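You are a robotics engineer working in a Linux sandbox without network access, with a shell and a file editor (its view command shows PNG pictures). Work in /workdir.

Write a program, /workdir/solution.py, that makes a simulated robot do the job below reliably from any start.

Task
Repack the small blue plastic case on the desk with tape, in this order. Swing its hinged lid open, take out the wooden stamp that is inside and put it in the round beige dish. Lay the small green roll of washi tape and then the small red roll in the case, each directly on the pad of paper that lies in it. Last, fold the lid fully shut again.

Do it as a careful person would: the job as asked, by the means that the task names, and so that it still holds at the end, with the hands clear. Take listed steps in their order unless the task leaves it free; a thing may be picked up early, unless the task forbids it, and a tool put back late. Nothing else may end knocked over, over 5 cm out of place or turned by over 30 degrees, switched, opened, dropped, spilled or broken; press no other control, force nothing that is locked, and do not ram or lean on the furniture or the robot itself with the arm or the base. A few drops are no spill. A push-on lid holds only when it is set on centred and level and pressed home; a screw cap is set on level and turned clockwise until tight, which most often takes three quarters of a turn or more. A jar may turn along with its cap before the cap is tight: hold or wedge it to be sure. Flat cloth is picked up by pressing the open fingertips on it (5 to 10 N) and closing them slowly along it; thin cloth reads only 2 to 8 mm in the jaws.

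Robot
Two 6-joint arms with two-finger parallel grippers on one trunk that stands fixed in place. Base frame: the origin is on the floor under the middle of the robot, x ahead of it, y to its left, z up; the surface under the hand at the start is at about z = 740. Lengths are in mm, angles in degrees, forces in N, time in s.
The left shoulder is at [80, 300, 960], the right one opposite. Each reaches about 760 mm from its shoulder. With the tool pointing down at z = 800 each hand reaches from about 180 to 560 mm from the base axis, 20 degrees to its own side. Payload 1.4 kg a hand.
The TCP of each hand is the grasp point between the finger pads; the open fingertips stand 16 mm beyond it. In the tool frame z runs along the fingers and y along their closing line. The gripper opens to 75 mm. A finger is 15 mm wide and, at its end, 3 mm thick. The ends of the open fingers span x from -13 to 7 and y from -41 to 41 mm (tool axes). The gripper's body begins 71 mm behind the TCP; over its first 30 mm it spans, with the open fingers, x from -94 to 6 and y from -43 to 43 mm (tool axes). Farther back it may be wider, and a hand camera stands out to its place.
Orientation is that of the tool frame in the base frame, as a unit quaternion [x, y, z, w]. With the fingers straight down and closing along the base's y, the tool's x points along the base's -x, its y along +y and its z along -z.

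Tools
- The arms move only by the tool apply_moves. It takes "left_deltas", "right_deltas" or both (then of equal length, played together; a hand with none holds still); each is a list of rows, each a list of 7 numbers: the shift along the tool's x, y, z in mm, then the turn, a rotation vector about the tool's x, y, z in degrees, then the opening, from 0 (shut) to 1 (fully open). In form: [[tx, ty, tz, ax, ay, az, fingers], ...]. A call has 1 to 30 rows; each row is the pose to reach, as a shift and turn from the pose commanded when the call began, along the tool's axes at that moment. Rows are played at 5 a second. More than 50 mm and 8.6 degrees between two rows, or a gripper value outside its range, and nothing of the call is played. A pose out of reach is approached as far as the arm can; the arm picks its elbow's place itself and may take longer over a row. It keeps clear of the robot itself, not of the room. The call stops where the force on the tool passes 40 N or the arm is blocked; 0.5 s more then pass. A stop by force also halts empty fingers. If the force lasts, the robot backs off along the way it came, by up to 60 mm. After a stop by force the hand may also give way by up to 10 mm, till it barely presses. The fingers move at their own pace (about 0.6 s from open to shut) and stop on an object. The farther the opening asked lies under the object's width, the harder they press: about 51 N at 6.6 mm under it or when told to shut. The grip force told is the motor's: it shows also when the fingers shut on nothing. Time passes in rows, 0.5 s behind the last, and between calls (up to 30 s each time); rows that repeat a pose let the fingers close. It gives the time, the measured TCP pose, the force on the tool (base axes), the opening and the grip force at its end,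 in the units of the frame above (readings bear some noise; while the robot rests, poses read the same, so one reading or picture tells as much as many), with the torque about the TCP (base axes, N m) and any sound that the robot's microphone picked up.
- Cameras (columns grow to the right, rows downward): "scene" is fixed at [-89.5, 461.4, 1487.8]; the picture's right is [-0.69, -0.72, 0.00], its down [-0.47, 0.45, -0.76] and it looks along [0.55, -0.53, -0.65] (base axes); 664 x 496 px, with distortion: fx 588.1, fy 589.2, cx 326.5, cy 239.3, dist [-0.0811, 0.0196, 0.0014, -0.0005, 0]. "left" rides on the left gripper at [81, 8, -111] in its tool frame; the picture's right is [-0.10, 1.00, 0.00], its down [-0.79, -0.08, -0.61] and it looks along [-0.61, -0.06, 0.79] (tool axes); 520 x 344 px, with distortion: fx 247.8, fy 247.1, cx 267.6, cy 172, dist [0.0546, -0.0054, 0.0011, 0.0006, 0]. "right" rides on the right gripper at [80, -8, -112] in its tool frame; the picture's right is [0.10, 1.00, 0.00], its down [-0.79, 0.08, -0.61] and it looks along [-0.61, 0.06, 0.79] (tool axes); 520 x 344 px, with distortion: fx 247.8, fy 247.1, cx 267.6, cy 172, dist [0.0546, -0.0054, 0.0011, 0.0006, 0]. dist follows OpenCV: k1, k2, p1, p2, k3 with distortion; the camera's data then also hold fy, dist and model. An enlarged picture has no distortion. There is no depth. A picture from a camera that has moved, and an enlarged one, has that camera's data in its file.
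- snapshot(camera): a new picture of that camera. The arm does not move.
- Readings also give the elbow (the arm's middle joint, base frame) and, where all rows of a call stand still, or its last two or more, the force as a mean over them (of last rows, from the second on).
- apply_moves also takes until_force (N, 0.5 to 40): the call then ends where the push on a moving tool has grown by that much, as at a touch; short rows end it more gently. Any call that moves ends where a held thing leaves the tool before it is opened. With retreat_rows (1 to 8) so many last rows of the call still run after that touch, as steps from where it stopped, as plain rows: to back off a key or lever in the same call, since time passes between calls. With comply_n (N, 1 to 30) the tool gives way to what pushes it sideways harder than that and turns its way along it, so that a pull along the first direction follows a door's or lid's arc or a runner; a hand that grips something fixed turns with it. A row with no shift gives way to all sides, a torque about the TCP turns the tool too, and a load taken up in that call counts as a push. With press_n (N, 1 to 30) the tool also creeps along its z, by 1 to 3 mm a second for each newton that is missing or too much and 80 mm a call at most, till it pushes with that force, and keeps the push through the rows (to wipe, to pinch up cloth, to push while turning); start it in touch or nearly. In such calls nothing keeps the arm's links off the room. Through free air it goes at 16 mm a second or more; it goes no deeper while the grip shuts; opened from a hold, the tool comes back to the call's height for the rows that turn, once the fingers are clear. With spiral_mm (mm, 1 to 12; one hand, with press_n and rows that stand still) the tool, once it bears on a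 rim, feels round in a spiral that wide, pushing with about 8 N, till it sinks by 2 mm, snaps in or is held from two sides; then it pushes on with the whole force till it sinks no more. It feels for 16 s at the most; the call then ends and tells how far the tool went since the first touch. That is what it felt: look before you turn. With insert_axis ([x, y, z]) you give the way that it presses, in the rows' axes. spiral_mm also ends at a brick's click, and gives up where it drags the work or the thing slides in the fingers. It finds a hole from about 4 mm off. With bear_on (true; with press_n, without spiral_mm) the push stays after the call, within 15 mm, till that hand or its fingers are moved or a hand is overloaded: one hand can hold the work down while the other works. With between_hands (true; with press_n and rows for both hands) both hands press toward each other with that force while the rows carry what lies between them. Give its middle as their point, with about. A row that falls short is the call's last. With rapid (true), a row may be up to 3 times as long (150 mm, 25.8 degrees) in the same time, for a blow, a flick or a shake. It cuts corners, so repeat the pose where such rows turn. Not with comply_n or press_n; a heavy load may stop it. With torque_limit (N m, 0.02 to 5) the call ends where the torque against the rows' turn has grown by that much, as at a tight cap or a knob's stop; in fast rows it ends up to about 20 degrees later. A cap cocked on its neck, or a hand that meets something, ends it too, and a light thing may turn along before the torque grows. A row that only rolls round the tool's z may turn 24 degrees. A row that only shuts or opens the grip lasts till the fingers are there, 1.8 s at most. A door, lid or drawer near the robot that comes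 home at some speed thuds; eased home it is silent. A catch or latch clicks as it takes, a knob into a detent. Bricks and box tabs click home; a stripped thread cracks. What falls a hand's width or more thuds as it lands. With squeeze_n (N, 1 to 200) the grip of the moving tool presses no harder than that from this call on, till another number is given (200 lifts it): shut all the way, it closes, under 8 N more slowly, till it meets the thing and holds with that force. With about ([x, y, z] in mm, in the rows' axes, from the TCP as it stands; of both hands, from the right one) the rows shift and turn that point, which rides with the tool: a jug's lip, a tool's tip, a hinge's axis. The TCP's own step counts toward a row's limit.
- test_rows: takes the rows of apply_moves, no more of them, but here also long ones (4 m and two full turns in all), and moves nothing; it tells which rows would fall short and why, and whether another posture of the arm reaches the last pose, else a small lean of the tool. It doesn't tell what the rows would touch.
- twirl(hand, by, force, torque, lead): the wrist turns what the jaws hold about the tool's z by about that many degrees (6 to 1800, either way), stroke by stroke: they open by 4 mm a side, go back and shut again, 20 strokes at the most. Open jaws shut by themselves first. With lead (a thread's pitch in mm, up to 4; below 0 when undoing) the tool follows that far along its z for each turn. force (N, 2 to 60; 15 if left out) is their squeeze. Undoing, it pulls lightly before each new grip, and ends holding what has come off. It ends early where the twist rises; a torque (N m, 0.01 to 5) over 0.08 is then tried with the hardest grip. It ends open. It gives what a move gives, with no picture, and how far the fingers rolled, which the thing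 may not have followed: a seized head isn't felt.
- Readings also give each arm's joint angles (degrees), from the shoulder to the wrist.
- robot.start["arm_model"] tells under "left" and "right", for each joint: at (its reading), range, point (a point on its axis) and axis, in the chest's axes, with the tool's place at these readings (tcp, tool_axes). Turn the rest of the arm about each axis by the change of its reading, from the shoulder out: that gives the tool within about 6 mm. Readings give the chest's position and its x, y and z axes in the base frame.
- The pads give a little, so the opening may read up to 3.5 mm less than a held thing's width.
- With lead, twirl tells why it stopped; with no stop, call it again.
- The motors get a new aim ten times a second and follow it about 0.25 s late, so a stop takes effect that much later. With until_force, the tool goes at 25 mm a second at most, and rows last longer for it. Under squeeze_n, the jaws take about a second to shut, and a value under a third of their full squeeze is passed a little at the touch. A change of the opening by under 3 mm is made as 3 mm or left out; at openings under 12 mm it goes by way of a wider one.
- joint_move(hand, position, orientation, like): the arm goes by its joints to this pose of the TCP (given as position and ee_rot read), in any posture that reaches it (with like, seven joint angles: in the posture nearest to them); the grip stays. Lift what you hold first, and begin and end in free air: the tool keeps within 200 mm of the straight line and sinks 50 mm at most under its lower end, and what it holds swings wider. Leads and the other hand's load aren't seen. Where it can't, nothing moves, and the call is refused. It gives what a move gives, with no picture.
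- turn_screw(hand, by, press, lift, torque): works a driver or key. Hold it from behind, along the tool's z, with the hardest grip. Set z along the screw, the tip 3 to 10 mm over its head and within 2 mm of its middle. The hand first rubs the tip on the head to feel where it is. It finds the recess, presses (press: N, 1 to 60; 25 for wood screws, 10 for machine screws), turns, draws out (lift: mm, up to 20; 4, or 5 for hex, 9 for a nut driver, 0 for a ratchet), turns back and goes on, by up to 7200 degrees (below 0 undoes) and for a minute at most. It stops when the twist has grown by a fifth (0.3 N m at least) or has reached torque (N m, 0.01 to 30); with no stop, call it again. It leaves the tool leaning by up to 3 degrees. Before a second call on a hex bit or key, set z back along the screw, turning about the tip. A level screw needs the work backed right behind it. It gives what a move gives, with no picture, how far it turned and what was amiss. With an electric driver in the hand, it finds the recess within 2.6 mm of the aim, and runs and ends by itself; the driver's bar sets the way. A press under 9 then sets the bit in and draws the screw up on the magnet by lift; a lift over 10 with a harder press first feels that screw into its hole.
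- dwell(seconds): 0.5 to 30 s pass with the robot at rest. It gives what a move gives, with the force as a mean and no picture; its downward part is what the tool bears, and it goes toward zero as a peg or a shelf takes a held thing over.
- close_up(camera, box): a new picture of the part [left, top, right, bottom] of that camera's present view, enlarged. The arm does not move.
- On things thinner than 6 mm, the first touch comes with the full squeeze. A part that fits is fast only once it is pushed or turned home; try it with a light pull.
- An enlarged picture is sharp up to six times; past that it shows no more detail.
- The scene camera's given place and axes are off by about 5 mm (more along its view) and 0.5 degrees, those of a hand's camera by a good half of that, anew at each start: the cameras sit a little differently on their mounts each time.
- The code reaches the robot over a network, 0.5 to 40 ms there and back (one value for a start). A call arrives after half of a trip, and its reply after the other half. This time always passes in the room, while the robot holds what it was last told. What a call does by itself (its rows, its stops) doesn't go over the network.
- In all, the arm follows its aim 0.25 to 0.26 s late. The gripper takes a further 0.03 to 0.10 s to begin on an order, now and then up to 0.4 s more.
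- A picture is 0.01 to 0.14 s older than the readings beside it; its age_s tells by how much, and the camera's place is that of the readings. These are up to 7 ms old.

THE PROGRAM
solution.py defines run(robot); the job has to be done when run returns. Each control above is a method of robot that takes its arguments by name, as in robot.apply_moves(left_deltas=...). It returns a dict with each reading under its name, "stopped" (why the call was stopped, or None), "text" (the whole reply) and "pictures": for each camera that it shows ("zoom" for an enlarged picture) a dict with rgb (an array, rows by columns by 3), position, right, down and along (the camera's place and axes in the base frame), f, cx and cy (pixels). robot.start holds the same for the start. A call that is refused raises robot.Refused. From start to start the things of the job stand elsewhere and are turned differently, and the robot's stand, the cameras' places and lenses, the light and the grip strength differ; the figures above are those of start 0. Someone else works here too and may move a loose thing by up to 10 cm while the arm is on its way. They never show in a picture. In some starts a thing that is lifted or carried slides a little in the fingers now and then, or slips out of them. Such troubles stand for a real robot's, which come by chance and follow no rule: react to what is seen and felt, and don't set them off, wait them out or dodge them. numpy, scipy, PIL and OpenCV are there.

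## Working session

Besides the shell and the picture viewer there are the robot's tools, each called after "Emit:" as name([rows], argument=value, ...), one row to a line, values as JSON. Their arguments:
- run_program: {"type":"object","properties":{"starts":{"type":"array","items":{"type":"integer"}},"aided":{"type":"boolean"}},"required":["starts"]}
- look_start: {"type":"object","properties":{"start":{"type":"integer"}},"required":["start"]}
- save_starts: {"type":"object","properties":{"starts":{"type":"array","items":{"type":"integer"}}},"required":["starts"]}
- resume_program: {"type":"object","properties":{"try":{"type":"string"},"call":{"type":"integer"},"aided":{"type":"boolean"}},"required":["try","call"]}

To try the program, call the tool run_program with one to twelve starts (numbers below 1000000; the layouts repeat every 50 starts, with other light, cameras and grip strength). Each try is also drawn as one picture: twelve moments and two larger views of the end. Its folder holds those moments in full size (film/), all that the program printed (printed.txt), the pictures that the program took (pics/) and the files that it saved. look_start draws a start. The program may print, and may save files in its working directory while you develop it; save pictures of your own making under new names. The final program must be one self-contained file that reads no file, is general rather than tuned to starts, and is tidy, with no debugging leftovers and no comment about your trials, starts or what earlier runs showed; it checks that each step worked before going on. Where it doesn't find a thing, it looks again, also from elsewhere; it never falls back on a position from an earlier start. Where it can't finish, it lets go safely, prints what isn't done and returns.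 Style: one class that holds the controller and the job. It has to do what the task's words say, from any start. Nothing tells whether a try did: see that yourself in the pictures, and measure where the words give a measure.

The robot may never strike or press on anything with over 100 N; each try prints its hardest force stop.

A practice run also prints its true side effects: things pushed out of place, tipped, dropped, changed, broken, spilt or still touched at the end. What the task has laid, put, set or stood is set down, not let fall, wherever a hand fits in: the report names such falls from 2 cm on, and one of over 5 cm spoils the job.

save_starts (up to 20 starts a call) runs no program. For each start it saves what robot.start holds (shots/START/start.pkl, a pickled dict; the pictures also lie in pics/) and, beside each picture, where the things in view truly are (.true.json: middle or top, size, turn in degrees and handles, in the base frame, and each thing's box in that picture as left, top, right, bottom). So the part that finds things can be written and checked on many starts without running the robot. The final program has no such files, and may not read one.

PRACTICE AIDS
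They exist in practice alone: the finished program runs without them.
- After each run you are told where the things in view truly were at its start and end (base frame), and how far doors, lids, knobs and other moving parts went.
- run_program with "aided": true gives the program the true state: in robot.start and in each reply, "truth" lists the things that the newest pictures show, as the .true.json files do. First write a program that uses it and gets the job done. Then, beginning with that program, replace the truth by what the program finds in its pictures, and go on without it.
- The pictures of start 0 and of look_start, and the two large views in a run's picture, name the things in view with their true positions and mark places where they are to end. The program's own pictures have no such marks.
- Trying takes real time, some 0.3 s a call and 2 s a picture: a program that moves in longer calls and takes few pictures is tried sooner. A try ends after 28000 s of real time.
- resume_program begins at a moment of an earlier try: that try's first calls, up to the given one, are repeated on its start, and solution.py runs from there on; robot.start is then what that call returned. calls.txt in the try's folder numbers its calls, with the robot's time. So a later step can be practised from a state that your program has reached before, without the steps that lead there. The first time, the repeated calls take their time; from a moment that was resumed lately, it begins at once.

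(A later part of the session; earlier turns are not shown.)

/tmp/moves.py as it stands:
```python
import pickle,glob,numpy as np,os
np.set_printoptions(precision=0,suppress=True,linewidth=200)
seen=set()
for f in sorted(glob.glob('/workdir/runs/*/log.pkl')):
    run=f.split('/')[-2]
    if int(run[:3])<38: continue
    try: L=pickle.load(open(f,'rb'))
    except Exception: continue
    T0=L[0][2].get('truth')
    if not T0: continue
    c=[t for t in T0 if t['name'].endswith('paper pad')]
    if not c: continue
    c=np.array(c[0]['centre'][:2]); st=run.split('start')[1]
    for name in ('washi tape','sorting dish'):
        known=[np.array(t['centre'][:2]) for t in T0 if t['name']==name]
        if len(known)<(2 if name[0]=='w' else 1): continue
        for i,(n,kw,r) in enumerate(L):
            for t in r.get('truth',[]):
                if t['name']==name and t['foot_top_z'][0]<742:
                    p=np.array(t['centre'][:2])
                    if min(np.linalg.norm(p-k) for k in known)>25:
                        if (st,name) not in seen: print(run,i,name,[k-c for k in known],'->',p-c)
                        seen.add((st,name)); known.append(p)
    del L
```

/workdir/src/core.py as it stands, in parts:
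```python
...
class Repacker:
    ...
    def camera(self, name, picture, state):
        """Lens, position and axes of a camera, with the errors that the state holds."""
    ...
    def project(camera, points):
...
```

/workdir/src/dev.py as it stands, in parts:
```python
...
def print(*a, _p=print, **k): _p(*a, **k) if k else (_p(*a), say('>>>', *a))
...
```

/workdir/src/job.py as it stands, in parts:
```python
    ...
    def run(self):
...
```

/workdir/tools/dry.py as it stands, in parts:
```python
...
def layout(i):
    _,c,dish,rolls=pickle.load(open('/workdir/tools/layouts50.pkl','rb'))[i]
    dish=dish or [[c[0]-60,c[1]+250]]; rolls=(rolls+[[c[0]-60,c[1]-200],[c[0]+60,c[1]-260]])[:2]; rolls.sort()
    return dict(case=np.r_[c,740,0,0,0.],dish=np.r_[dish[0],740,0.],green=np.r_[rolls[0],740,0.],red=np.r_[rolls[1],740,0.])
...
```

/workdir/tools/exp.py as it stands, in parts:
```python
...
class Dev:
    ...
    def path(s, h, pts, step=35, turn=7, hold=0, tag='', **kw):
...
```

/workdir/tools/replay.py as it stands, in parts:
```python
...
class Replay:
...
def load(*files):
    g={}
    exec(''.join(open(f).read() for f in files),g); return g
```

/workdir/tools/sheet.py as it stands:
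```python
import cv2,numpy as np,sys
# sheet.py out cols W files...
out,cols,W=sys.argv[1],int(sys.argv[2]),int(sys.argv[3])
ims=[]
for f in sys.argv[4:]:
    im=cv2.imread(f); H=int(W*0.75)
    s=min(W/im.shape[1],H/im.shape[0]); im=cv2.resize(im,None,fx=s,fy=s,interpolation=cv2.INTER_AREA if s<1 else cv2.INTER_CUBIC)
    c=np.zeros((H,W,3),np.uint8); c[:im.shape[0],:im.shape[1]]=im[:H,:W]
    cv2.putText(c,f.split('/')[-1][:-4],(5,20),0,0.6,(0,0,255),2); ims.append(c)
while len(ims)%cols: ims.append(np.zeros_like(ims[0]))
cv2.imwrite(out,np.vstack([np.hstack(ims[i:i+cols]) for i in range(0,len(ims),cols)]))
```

```bash
cd /workdir && ls runs/082_start1045 | head -80 | tr '\n' ' '; grep -n "see\|spy\|==\|>>>" runs/082_start1045/out.txt | tail -50 | cut -c1-200
```

```text
calls.txt events.pkl film film.png log.pkl out.txt pics printed.txt solution.py v018_left_case.jpg v020_left_case.jpg v022_right_case.jpg v024_right_case.jpg v026_left_case.jpg v027_right_case.jpg v034_left_case.jpg v035_right_case.jpg v038_left_case.jpg v040_left_case.jpg v050_left_case.jpg v053_left_case.jpg v054_right_case.jpg v061_left_case.jpg v062_right_case.jpg v065_left_case.jpg v074_left_case.jpg v077_left_dish.jpg v079_left_case.jpg v080_left_stamp.jpg v082_left_stamp.jpg v084_left_stamp.jpg v092_left_dish.jpg v094_left_case.jpg v095_left_stamp.jpg v102_left_dish.jpg v112_left_dish.jpg v115_right_green.jpg v117_right_green.jpg v119_right_green.jpg v124_right_case.jpg v133_right_case.jpg v136_right_red.jpg v138_right_red.jpg v142_right_red.jpg v145_left_case.jpg v152_left_case.jpg v155_right_red.jpg v159_right_red.jpg v163_right_red.jpg v167_right_red.jpg v171_right_red.jpg v175_right_red.jpg v179_right_red.jpg 167:== back_off
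170:== stow right red
171:== pick right red
172:== sight right red
174:#142 see r red ok 0.86>0.86 [23/23 23/23 23/23 23/23 23/23 23/23] [ 591.8 -306.4  740.     0. ] d [ 1.8  7.6 -0. ] yaw 72.0 tilt 0
177:#145 see l case ok 0.97>0.97 [143/143 143/143 144/144 146/146 143/143 143/143 66/67 113/113 144/145 66/68 108/113 65/67 100/107] [400.5  21.5 740.2  -1.3   0.   91.3] dpiv [-4.6  3.9  0.2] dtab [-
178:== lower_lid left
185:#152 see l case ok 0.91>0.92 [87/87 87/87 109/110 87/87 87/87 109/110 87/87 87/87 109/110 58/58 87/87 87/87 87/87 81/82 85/85 96/96 81/82 85/85 96/96 81/82 85/85 96/96 58/58 81/82 81/82 81/82] [40
187:== sight right red
189:#155 see r red ok 0.87>0.85 [22/22 22/22 22/22 22/22 23/23 23/23] [ 591.5 -306.8  740.     0. ] d [ 1.5  7.2 -0. ] yaw 72.0 tilt 0
190:>>> Trying to lay the red roll in the case: there is no room to reach in
191:== back_off
194:== stow right red
195:== pick right red
196:== sight right red
198:#159 see r red ok 0.86>0.86 [23/23 23/23 23/23 23/23 23/23 23/23] [ 591.6 -307.   740.     0. ] d [ 1.6  7.  -0. ] yaw 72.0 tilt 0
199:>>> Trying to lay the red roll in the case: there is no room to reach in
200:== back_off
203:== stow right red
204:== pick right red
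205:== sight right red
207:#163 see r red ok 0.87>0.86 [22/22 22/22 22/22 22/22 23/23 23/23] [ 591.5 -307.2  740.     0. ] d [ 1.5  6.8 -0. ] yaw 72.0 tilt 0
208:>>> Trying to lay the red roll in the case: there is no room to reach in
209:== back_off
212:== stow right red
213:== pick right red
214:== sight right red
216:#167 see r red ok 0.86>0.87 [23/23 23/23 23/23 23/23 23/23 23/23] [ 591.5 -307.4  740.     0. ] d [ 1.5  6.6 -0. ] yaw 72.0 tilt 0
217:>>> Trying to lay the red roll in the case: there is no room to reach in
218:== back_off
221:== stow right red
222:== pick right red
223:== sight right red
225:#171 see r red ok 0.85>0.85 [23/23 23/23 23/23 23/23 23/23 23/23] [ 591.6 -307.4  740.     0. ] d [ 1.6  6.6 -0. ] yaw 72.0 tilt 0
226:>>> Trying to lay the red roll in the case: there is no room to reach in
227:== back_off
230:== stow right red
231:== pick right red
232:== sight right red
234:#175 see r red ok 0.87>0.86 [23/23 23/23 23/23 23/23 23/23 23/23] [ 591.7 -307.4  740.     0. ] d [ 1.7  6.6 -0. ] yaw 72.0 tilt 0
235:>>> Trying to lay the red roll in the case: there is no room to reach in
236:== back_off
239:== stow right red
240:== pick right red
241:== sight right red
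243:#179 see r red ok 0.84>0.85 [23/23 23/23 23/23 23/23 23/23 23/23] [ 591.7 -307.2  740.     0. ] d [ 1.7  6.8 -0. ] yaw 72.0 tilt 0
244:>>> Trying to lay the red roll in the case: there is no room to reach in
245:== back_off
248:== withdraw
251:>>> Not done: lay the red roll in the case; shut the lid
```

View /workdir/runs/082_start1045/film.png

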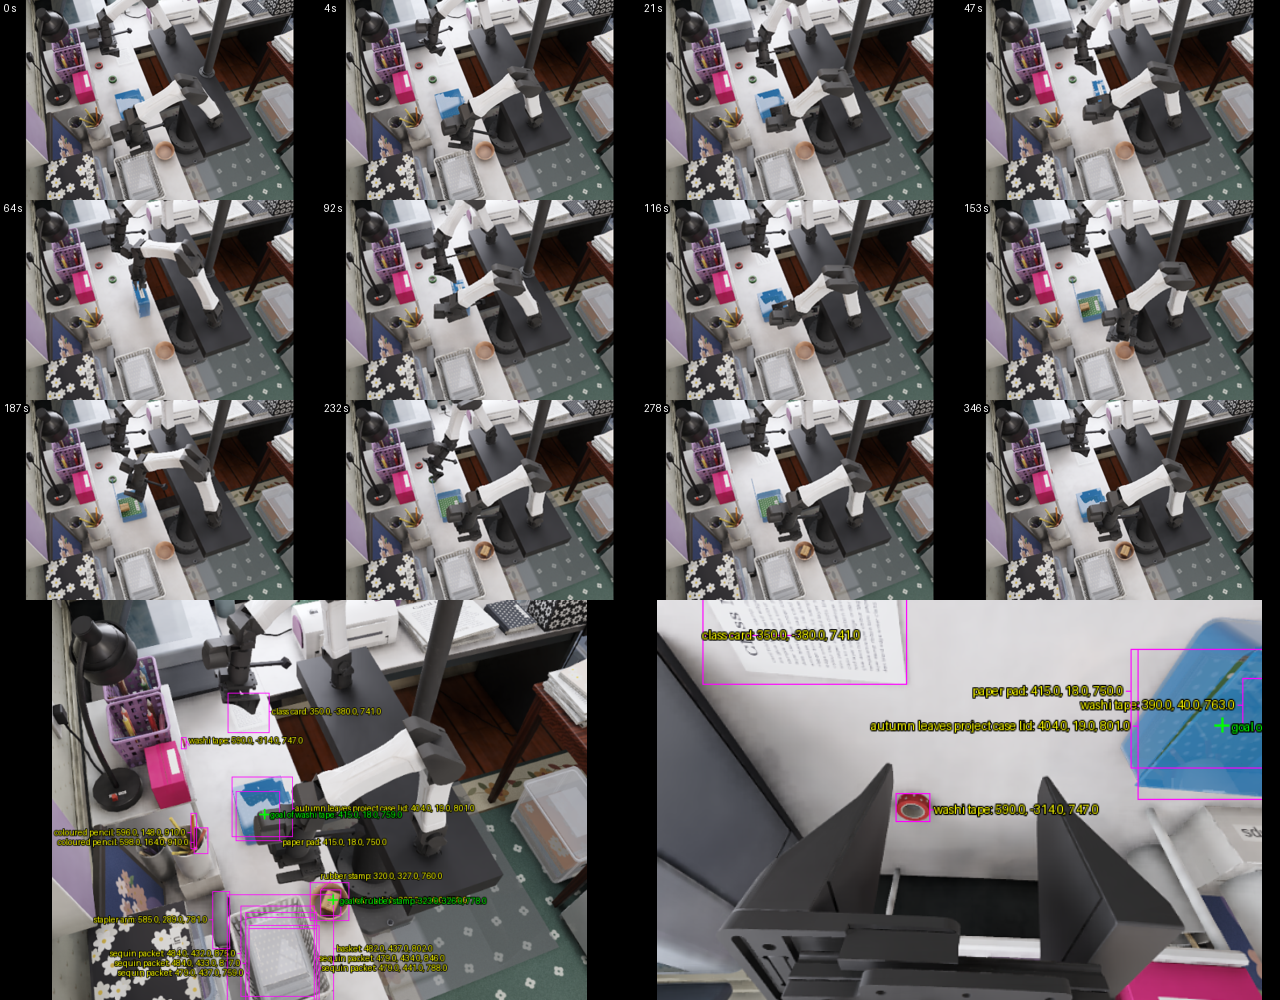

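```bash
cd /workdir && cat tools/dry2.py; echo ------; cat tools/dry.py | head -60; ls tools
```

```text
import sys; sys.path.insert(0,'/workdir/tools')
from dry import *
def trial(seed,verbose=False):
    rng=np.random.default_rng(seed); i=seed%50; T=layout(i); name=rng.choice(['green','red','red','dish'])
    c=T['case'].copy(); c[0]=np.clip(480,c[0]-30,c[0]-5)-3; rad=48 if name=='dish' else 24
    while True:
        a=rng.uniform(0,6.283); p=T[name]+np.r_[np.cos(a),np.sin(a),0,0]*rng.uniform(50,100)
        if p[0]<T['case'][0]-138+rad or box(np.array([[*(p[:2]-c[:2]),0]]),(-70,-80,-9),(72,80,9))<rad+8: continue
        if name=='dish' and p[1]-c[1]>355-rad and p[0]-T['case'][0]>-12-rad: continue
        if p[0]-T['case'][0]>160-rad: continue
        if all(apart(p,T[o])>56 for o in ROLLS if o!=name): break
    d=Dry(i,T,rng,{name:p}); d.anchor=T['case'].copy(); d.adopt('case',[*c[:5],90])
    for n in('dish',*ROLLS): d.spy(n)
    for h in HANDS: d.park(h)
    d.notes={}; d.handled|={'green'} if name=='red' else set()
    d.attempt(name,lambda:d.stow('left','stamp') if name=='dish' else d.stow('right',name))
    show(f"{seed} {T['case'][:2]} {name} at {p[:2]-c[:2]}",d)
    return d
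if __name__=='__main__':
    for seed in eval(sys.argv[1]): trial(seed)
------
"""Kinematic dry run: perfect arm, perfect vision. Reports aims missed by the joint limits and close passes."""
import sys,pickle; sys.path.insert(0,'/workdir/tools')
from replay import load
import numpy as np
np.set_printoptions(precision=0,suppress=True,linewidth=200)
g=load('/workdir/src/core.py','/workdir/src/job.py'); globals().update({k:v for k,v in g.items() if not k.startswith('__')})
class R:
    class Refused(Exception): pass
    def __init__(s,i): s.start=pickle.load(open(f'/workdir/shots/{i}/start.pkl','rb'))
def sd(b): return np.linalg.norm(np.maximum(b,0),axis=1)+np.minimum(b.max(1),0)
def box(p,lo,hi): return sd(np.maximum(np.subtract(lo,p),p-hi)).min()
class Dry(Repacker):
    def __init__(s,i,truth,rng=None,moved=None):
        s.truth=truth; s.notes={}; s.phase=['']; s.moved=moved or {}
        super().__init__(R(i)); s.now=dict(s.now)
        if rng is not None:
            for h in HANDS: s.state[s.slots[h][:6]]=rng.normal(0,1.5,6)
    def find_mount(s,h): pass
    def note(s,key,v):
        k=(s.phase[-1],key)
        if v<s.notes.get(k,1e9): s.notes[k]=v
    def true_joints(s,h,state): return s.joints[h]+state[s.slots[h][:6]]
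    def command(s,h,a): return a-s.state[s.slots[h][:6]]
    def reach(s,h,tcp,axes,a):
        r=super().reach(h,tcp,axes,a); at,sp,_=s.chain(h,r)
        s.note('miss',-np.linalg.norm(at-tcp)); s.note('lean',-np.linalg.norm(turn_between(sp,axes))); s.note('jump',-np.abs(r-a).max()); return r
    def play(s,rows,**o):
        for row in rows:
            for h,(a,w) in row.items():
                old=s.joints[h]; s.sent[h]=a.copy()
                for part in (0.33,0.67,1):
                    s.joints[h]=old+(a-old)*part; s.check(h,w)
                s.now[h+'_width']=s.girth if w==0 and getattr(s,'girth',0) else w
                s.now[h+'_force']=[0,0,20]
        s.now['text']='click'; return True
    def check(s,h,w):
        if s.anchor is None: return
        at,ax=s.where(h,TCP); w=w or getattr(s,'girth',0)
        P=np.vstack(s.hand_outline(w,s.true_joints(h,s.state)[5]))@ax.T+at
        c=s.belief('case'); ph=s.phase[-1].split()[0] if s.phase[-1] else ''
        s.note('desk',P[:,2].min()-DESK+4); s.note('stand',P[:,0].min()-STAND)
        for n,(lo,hi) in CLUTTER.items(): s.note(n,box(P-s.anchor[:3],lo,hi))
        if ph in('stow','park','withdraw','look_in'):
            B=(P-c[:3])@turn(z=c[3]); Lp=(B-HINGE)@turn(y=c[5])+HINGE
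            if s.lid_is_up(): s.note('lid',box(Lp,(-78,-80,52),(70,80,64))+4)
            s.note('wall',sd(np.c_[np.abs(sd(np.abs(B[:,:2])-[69,79]))-1,B[:,2]-56]).min())
        if not(s.phase[-1]=='stow stamp'):
            D=P-s.truth['dish'][:3]; s.note('dish',sd(np.c_[np.hypot(*D.T[:2])-48,D[:,2]-36]).min())
        for r in ROLLS:
            if s.phase[-1]!='stow '+r and r not in s.handled:
                D=P-s.truth[r][:3]; s.note(r,sd(np.c_[np.hypot(*D.T[:2])-24,D[:,2]-15]).min())
    def see(s,cam,n):
        if n=='case':
            if n not in s.known: s.adopt(n,s.truth[n])
        else:
            if n=='stamp' and n not in s.handled: s.truth[n]=np.r_[s.on_case([41,0,PAD]),0,0]
            s.adopt(n,s.truth[n])
        return True
    def spy(s,n): return s.see('',n)
    def is_still_there(s,h,n):
audit.py
base.py
bundle1.py
camstat.pkl
camstat.py
cfg.py
dishset.pkl
dishset.py
drop.sh
dry.py
dry2.py
edgeplan.py
exp.py
exp2.py
feas.py
fing.py
fingfit.py
fit1.py
geo.py
kin.py
lag.py
layouts.pkl
layouts.py
layouts50.pkl
mk.sh
mkfinal.sh
mont.py
moves.py
nearmap.py
offplan.py
plan.py
pries.py
replay.py
rollplan.py
rp.py
seg.sh
sh.sh
sheet.py
show.sh
spyall.py
stampeval.py
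stampput.py
stampset.pkl
stampset.py
stampseta.pkl
stampsetb.pkl
stiff.py
stress1.py
stress2.py
summ.py
```

```bash
cd /workdir && python tools/sheet.py /workdir/view/s.jpg 2 1400 runs/082_start1045/v136_right_red.jpg runs/082_start1045/v138_right_red.jpg runs/082_start1045/v142_right_red.jpg runs/082_start1045/v159_right_red.jpg
```

```text
(no output)
```

View /workdir/view/s.jpg

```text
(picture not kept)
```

```bash
cd /workdir && sed -n 60,120p tools/dry.py; cat tools/moves.py | head -30; python tools/moves.py 2>&1 | tail -50
```

```text
    def is_still_there(s,h,n):
        if n in s.moved: s.truth[n]=s.moved.pop(n)
        return super().is_still_there(h,n)
    def look_in(s,h):
        s.travel(h, Aim(s.on_case([-55, 25 * SIDE[h], 135]), facing(s.belief('case')[3] - 25 * SIDE[h], 14))); return s.lid_is_up()
    def grip(s,h,w,**o):
        s.girth=(36 if s.phase[-1]=='stow stamp' else 47) if w==0 else 0
        if w==0 and s.phase[-1]=='stow stamp': s.girth=np.ptp(np.vstack(s.solids('stamp',s.state))@s.where(h)[1][:,1])
        super().grip(h,w,**o)
    def pry(s,*a): super().pry(*a); s.adopt_lid(AJAR)
    def press_lid(s,h): super().press_lid(h); s.adopt_lid(0)
    def is_stowed(s,h,n):
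        if n=='stamp': s.sight(h,'dish')
        else: s.look_in(h); s.truth[n]=np.r_[s.place_on_pad(n),0]; s.see('',n)
        return True
    def attempt(s,w,step):
        for k in range(3):
            try: step(); return True
            except RuntimeError as e:
                if 'no longer' not in str(e): s.notes[(w,str(e))]=-99; return False
                s.back_off()
def phased(n):
    f=getattr(Dry,n)
    def w(s,*a,**k):
        s.phase.append(n+(' '+a[1] if n=='stow' else ''))
        try: return f(s,*a,**k)
        finally: s.phase.pop()
    setattr(Dry,n,w)
for n in 'survey stand_case pry lay_case raise_lid lower_lid press_lid park stow withdraw'.split(): phased(n)
g['print']=lambda *a:None
LIM=dict(miss=-2,lean=-3,jump=-22,lid=8,wall=3,desk=2)
def show(tag,d):
    bad=[f'{p}:{k} {v:.0f}' for (p,k),v in d.notes.items() if v<LIM.get(k,4) and not (k=='stand' and p in('survey','raise_lid','lower_lid','')) and (p,k)!=('survey','basket')]
    if bad: print(tag,' | '.join(bad),flush=True)
def layout(i):
    _,c,dish,rolls=pickle.load(open('/workdir/tools/layouts50.pkl','rb'))[i]
    dish=dish or [[c[0]-60,c[1]+250]]; rolls=(rolls+[[c[0]-60,c[1]-200],[c[0]+60,c[1]-260]])[:2]; rolls.sort()
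    return dict(case=np.r_[c,740,0,0,0.],dish=np.r_[dish[0],740,0.],green=np.r_[rolls[0],740,0.],red=np.r_[rolls[1],740,0.])
if __name__=='__main__':
    for i in eval(sys.argv[1]):
        T=layout(i); d=Dry(i,T,np.random.default_rng(i)); d.run(); show(f"{i} {T['case'][:2]}",d)
import pickle,glob,numpy as np,sys
seen=set()
for f in sorted(glob.glob('/workdir/runs/0[3-9]*/log.pkl')):
    st=f.split('/')[-2]
    try: L=pickle.load(open(f,'rb'))
    except Exception: continue
    T=[t for n,k,r in L[:22] for t in r.get('truth',[]) if t['name'].endswith('case lid')]
    if not T: continue
    c=np.array(T[0]['pivot'][:2])-[72,0]
    for name in ('washi tape','sorting dish'):
        P=[]
        for i,(n,k,r) in enumerate(L):
            for t in r.get('truth',[]):
                if t['name']==name and t['foot_top_z'][0]<742:
                    p=np.array(t['centre'][:2])-c
                    if all(np.linalg.norm(p-q)>25 for q,_ in P): P.append((p,i))
        if len(P)>(2 if name=='washi tape' else 1):
            key=st[4:]
            if key not in seen: print(st,name,[(p.round().astype(int).tolist(),i) for p,i in P])
            seen.add(key)
042_start8 washi tape [([-37, -224], 0), ([63, -381], 0), ([51, -263], 117)]
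044_start17 washi tape [([24, -139], 0), ([81, -370], 0), ([-53, -165], 100)]
044_start26 washi tape [([31, -185], 0), ([68, -275], 0), ([54, -198], 143)]
045_start53 washi tape [([-50, -253], 0), ([29, -187], 0), ([30, -124], 135)]
045_start58 washi tape [([-37, -224], 0), ([63, -381], 0), ([67, -461], 120)]
046_start59 sorting dish [([-63, 210], 0), ([-31, 210], 111), ([-2, 210], 147)]
047_start69 washi tape [([-40, -207], 0), ([108, -203], 0), ([23, -168], 98)]
047_start70 washi tape [([-61, -141], 0), ([111, -328], 0), ([103, -403], 126)]
048_start72 washi tape [([-85, -276], 0), ([36, -140], 0), ([-50, -176], 118)]
048_start78 washi tape [([46, -163], 0), ([71, -365], 0), ([131, -363], 120)]
049_start79 sorting dish [([15, 189], 0), ([47, 184], 99)]
050_start106 washi tape [([44, -176], 0), ([-100, -239], 0), ([114, -145], 103)]
050_start108 washi tape [([-37, -224], 0), ([63, -381], 0), ([40, -453], 144)]
064_start34 washi tape [([-51, -238], 0), ([65, -147], 0), ([-101, -258], 102)]
064_start89 sorting dish [([4, 180], 0), ([-19, 247], 76)]
070_start206 washi tape [([44, -176], 0), ([-100, -239], 0), ([80, -109], 102)]
071_start98 washi tape [([-85, -163], 0), ([106, -136], 0), ([-62, -218], 101)]
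074_start210 washi tape [([14, -162], 0), ([49, -336], 0), ([101, -112], 37)]
074_start212 washi tape [([-20, -242], 0), ([62, -366], 0), ([120, -108], 35)]
074_start215 washi tape [([-112, -248], 0), ([21, -210], 0), ([127, -76], 47)]
074_start216 washi tape [([-48, -214], 0), ([-15, -294], 0), ([26, -200], 24)]
082_start1045 washi tape [([52, -229], 0), ([109, -364], 0), ([180, -334], 137)]
```

```bash
cd /workdir && cat > tools/undershelf.py <<'E'
import sys; sys.path.insert(0,'/workdir/tools')
from dry import *
rng=np.random.default_rng(0)
for name in ('green','red','dish'):
    X=np.array([layout(i)[name][:2]-layout(i)['case'][:2] for i in range(50)])
    print(name,'x',np.percentile(X[:,0],[0,25,50,75,100]),'y',np.percentile(X[:,1],[0,25,50,75,100]))
    a=rng.uniform(0,6.283,(50,2000)); r=rng.uniform(40,100,(50,2000)); x=X[:,:1]+r*np.cos(a)
    print('   P(x>..)',{t:round(float((x>t).mean()),3) for t in (130,140,150,160,170,180,190,200)})
E
python tools/undershelf.py
```

```text
green x [-114.  -84.  -50.  -37.   73.] y [-325. -252. -218. -163. -126.]
   P(x>..) {130: 0.005, 140: 0.003, 150: 0.001, 160: 0.001, 170: 0.0, 180: 0.0, 190: 0.0, 200: 0.0}
red x [-35.  40.  62.  94. 112.] y [-381. -318. -246. -205. -130.]
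   P(x>..) {130: 0.149, 140: 0.11, 150: 0.076, 160: 0.048, 170: 0.029, 180: 0.016, 190: 0.007, 200: 0.001}
dish x [-97. -72. -32.  10.  70.] y [160. 179. 189. 218. 339.]
   P(x>..) {130: 0.007, 140: 0.004, 150: 0.001, 160: 0.0, 170: 0.0, 180: 0.0, 190: 0.0, 200: 0.0}
```

```bash
cd /workdir && ls runs/082_start1045/pics | tr '\n' ' '; cat tools/replay.py | head -60
```

```text
000_left.json 000_left.png 000_right.json 000_right.png 000_scene.json 000_scene.png 001_scene.json 001_scene.png 002_left.json 002_left.png 003_right.json 003_right.png 005_scene.json 005_scene.png 006_left.json 006_left.png 007_right.json 007_right.png 008_scene.json 008_scene.png 009_left.json 009_left.png 010_right.json 010_right.png 011_scene.json 011_scene.png 012_left.json 012_left.png 013_right.json 013_right.png 014_scene.json 014_scene.png 015_left.json 015_left.png 016_right.json 016_right.png 018_left.json 018_left.png 021_left.json 021_left.png 023_right.json 023_right.png 026_right.json 026_right.png 028_left.json 028_left.png 029_right.json 029_right.png 039_left.json 039_left.png 040_right.json 040_right.png 046_left.json 046_left.png 048_left.json 048_left.png 061_left.json 061_left.png 065_left.json 065_left.png 066_right.json 066_right.png 076_left.json 076_left.png 077_right.json 077_right.png 081_left.json 081_left.png 093_left.json 093_left.png 097_left.json 097_left.png 099_left.json 099_left.png 100_left.json 100_left.png 103_left.json 103_left.png 105_left.json 105_left.png 114_left.json 114_left.png 117_left.json 117_left.png 118_left.json 118_left.png 126_left.json 126_left.png 138_left.json 138_left.png 141_right.json 141_right.png 143_right.json 143_right.png 146_right.json 146_right.png 151_right.json 151_right.png 161_right.json 161_right.png 165_right.json 165_right.png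 167_right.json 167_right.png 171_right.json 171_right.png 175_left.json 175_left.png 183_left.json 183_left.png 187_right.json 187_right.png 191_right.json 191_right.png 195_right.json 195_right.png 199_right.json 199_right.png 204_right.json 204_right.png 208_right.json 208_right.png 212_right.json 212_right.png import pickle,sys,os
class Replay:
    class Refused(Exception): pass
    def __init__(s,run):
        s.log=pickle.load(open(f'/workdir/runs/{run}/log.pkl','rb')); s.start=s.log[0][2]; s.i=0
    def __getattr__(s,name):
        def f(**kw):
            s.i+=1
            if s.i>=len(s.log): raise StopIteration
            assert s.log[s.i][0]==name,(s.i,name,s.log[s.i][0])
            return s.log[s.i][2]
        return f
def load(*files):
    g={}
    exec(''.join(open(f).read() for f in files),g); return g
```

```bash
cd /workdir && cat > tools/shelf.py <<'E'
import sys,pickle,os; sys.path.insert(0,'/workdir/tools')
from replay import *
import numpy as np, cv2
os.makedirs('/tmp/w',exist_ok=True); os.chdir('/tmp/w')
g=load('/workdir/src/core.py','/workdir/src/job.py'); globals().update({k:v for k,v in g.items() if not k.startswith('__')})
cams=[]
class P(Repacker):
    def see(s,c,n):
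        ok=super().see(c,n); cams.append((s.robot.i,c,s.camera(c,s.picture,s.state))); return ok
    def snap(s,c):
        p=super().snap(c)
        if c=='scene': cams.append((s.robot.i,c,s.camera(c,p,s.state)))
        return p
d=P(Replay(sys.argv[1]))
try: d.run()
except (StopIteration,AssertionError) as e: print('end',e)
pickle.dump((cams,d.anchor),open('/workdir/tools/cams.pkl','wb')); print(d.anchor,[(i,c) for i,c,_ in cams])
E
timeout 550 python tools/shelf.py 082_start1045 2>&1 | tail -3
```

```text
Not done: lay the red roll in the case; shut the lid
[ 4.09076450e+02  2.28972177e+01  7.39997412e+02  7.14989543e-01
 -2.03803933e-05 -1.29815295e-04] [(1, 'scene'), (5, 'scene'), (8, 'scene'), (11, 'scene'), (14, 'scene'), (18, 'left'), (20, 'left'), (22, 'right'), (24, 'right'), (26, 'left'), (27, 'right'), (34, 'left'), (35, 'right'), (38, 'left'), (40, 'left'), (50, 'left'), (53, 'left'), (54, 'right'), (61, 'left'), (62, 'right'), (65, 'left'), (74, 'left'), (77, 'left'), (79, 'left'), (80, 'left'), (82, 'left'), (84, 'left'), (92, 'left'), (94, 'left'), (95, 'left'), (102, 'left'), (112, 'left'), (115, 'right'), (117, 'right'), (119, 'right'), (124, 'right'), (133, 'right'), (136, 'right'), (138, 'right'), (142, 'right'), (145, 'left'), (152, 'left'), (155, 'right'), (159, 'right'), (163, 'right'), (167, 'right'), (171, 'right'), (175, 'right'), (179, 'right')]
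```

```bash
cd /workdir && cat > tools/shelf2.py <<'E'
import sys,pickle; sys.path.insert(0,'/workdir/tools')
from replay import *
import numpy as np, cv2
g=load('/workdir/src/core.py','/workdir/src/job.py'); R=g['Repacker']
cams,anchor=pickle.load(open('/workdir/tools/cams.pkl','rb'))
A=np.array([409,20,740.])
out=[]
for i,c,cam in cams:
    if (i,c) not in eval(sys.argv[1]): continue
    sc=2; im=cv2.resize(cam[0]['rgb'][:,:,::-1].clip(0,255).astype(np.uint8),None,fx=sc,fy=sc,interpolation=cv2.INTER_CUBIC)
    for (x,z),col in eval(sys.argv[2]):
        P=A+np.array([[x,y,z] for y in range(-400,1,20)])
        for p in R.project(cam,P): cv2.circle(im,tuple(((p+.5)*sc).astype(int)),2,col,-1)
    P=A+np.array([[167,-382,z] for z in range(0,160,10)])
    for k,p in enumerate(R.project(cam,P)): cv2.circle(im,tuple(((p+.5)*sc).astype(int)),2,(0,0,255) if k%5 else (0,255,255),-1)
    if c=='scene': im=im[60:560,60:760]; im=cv2.resize(im,None,fx=1.4,fy=1.4)
    cv2.imwrite(f'/workdir/view/sh_{i}_{c}.jpg',im); print(i,c,cam[1]-A)
E
python tools/shelf2.py "[(14,'scene'),(22,'right'),(124,'right'),(133,'right'),(115,'right'),(24,'right'),(142,'right')]" "[((152,95),(0,255,0)),((160,110),(255,0,0))]"; python tools/sheet.py /workdir/view/s.jpg 2 900 view/sh_14_scene.jpg view/sh_22_right.jpg view/sh_124_right.jpg view/sh_115_right.jpg
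```

```text
14 scene [ 113.4  750.4 1213.2]
22 right [-233.83266789 -100.02509935  195.56096723]
24 right [-159.44064173 -207.5057131   186.33202474]
115 right [ -74.74615035 -271.4674431   168.25760733]
124 right [-162.52682978  -24.60032713  120.33511776]
133 right [-160.33468647  -74.56752992  233.04742704]
142 right [-131.22905952 -334.36370556  167.21230172]
```

View /workdir/view/s.jpg

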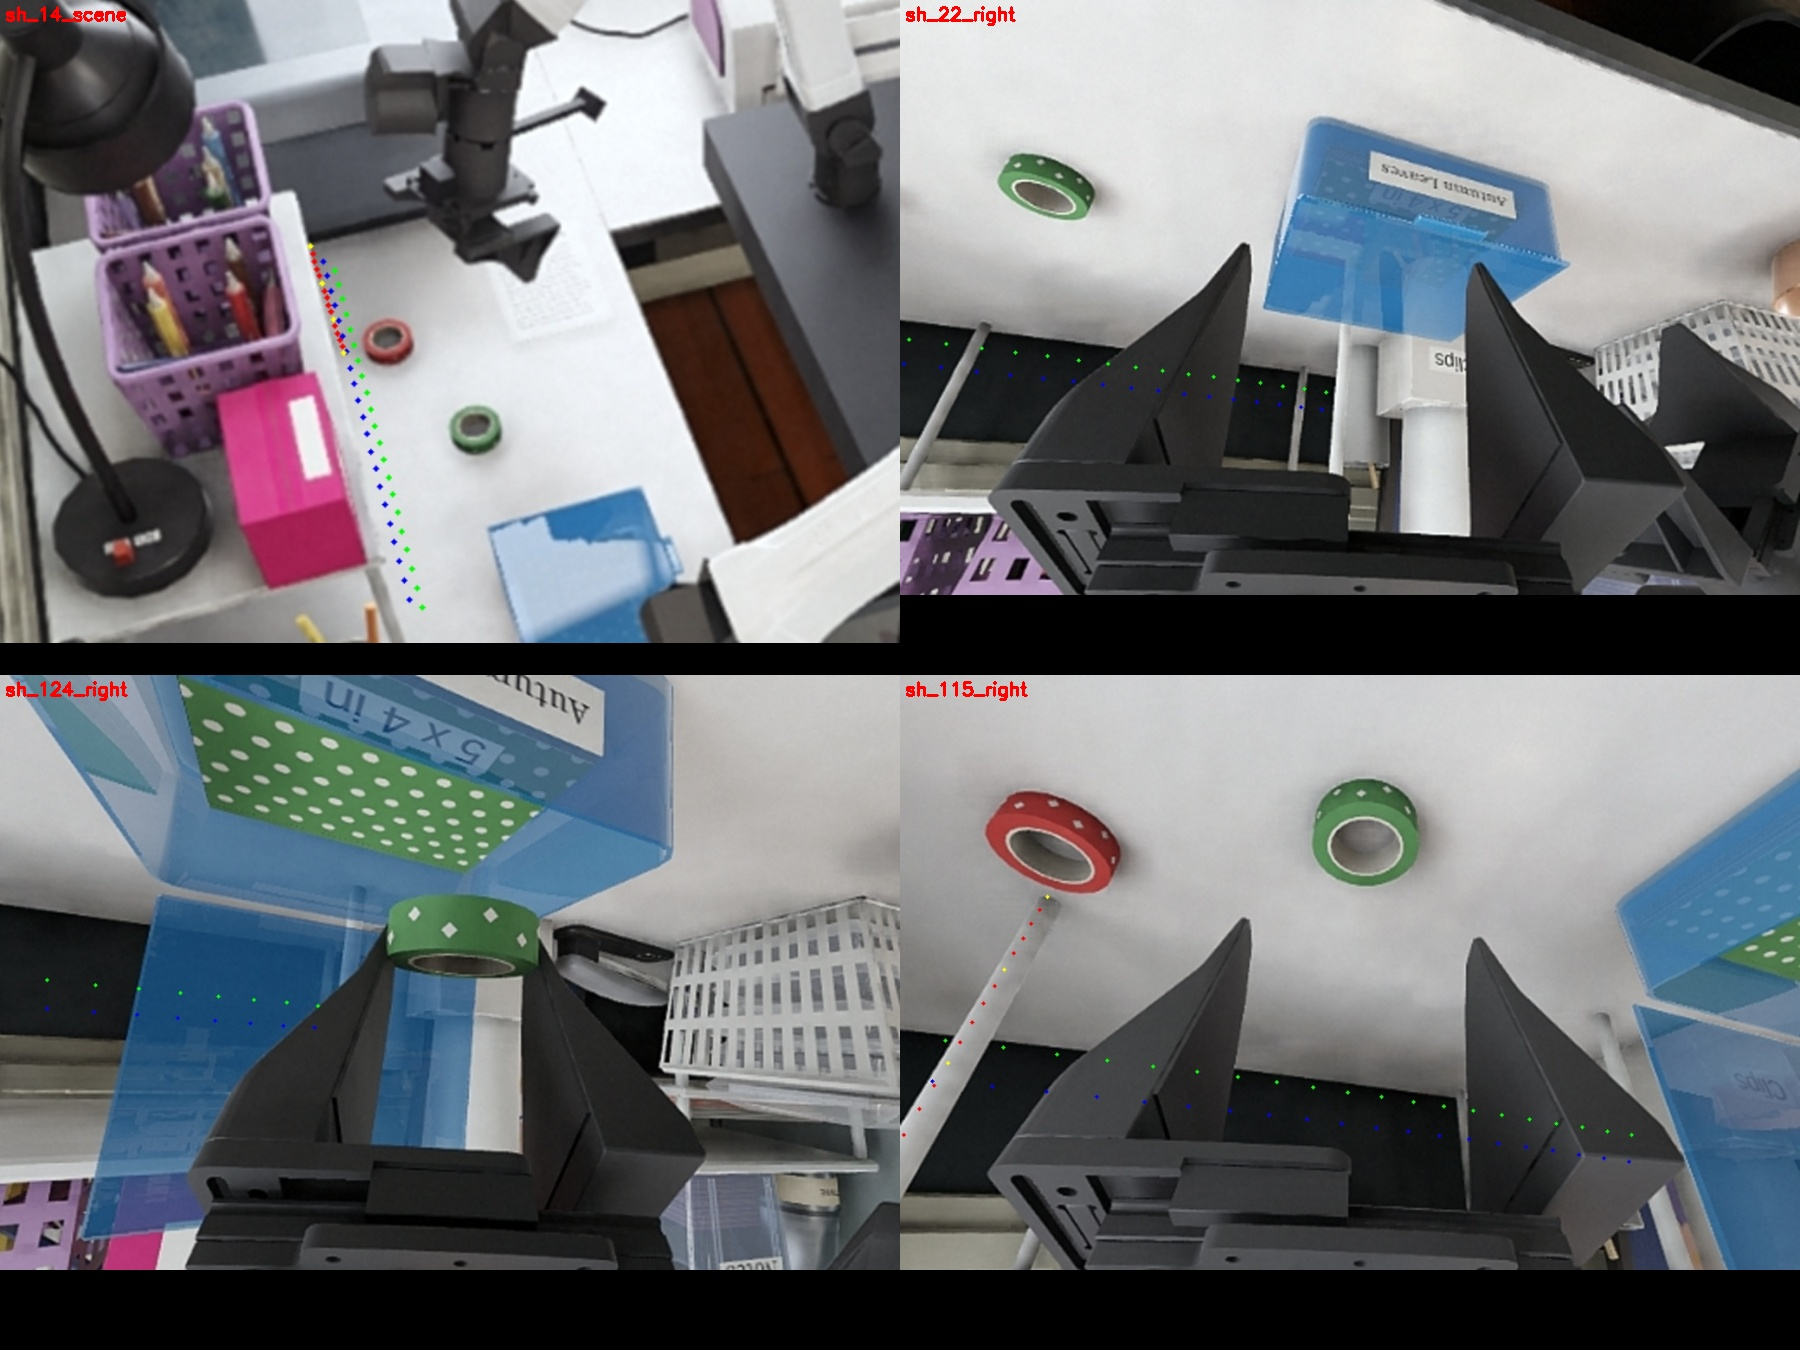

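```bash
cd /workdir && sed -i 's/range(0,160,10)/range(0,210,10)/' tools/shelf2.py && python tools/shelf2.py "[(14,'scene'),(22,'right'),(124,'right'),(133,'right'),(115,'right'),(24,'right'),(138,'right')]" "[((152,180),(0,255,0)),((152,200),(255,0,0))]"; python tools/sheet.py /workdir/view/s.jpg 2 900 view/sh_14_scene.jpg view/sh_22_right.jpg view/sh_124_right.jpg view/sh_138_right.jpg
```

```text
14 scene [ 113.4  750.4 1213.2]
22 right [-233.83266789 -100.02509935  195.56096723]
24 right [-159.44064173 -207.5057131   186.33202474]
115 right [ -74.74615035 -271.4674431   168.25760733]
124 right [-162.52682978  -24.60032713  120.33511776]
133 right [-160.33468647  -74.56752992  233.04742704]
138 right [ -43.83196425 -364.32212275   75.47328964]
```

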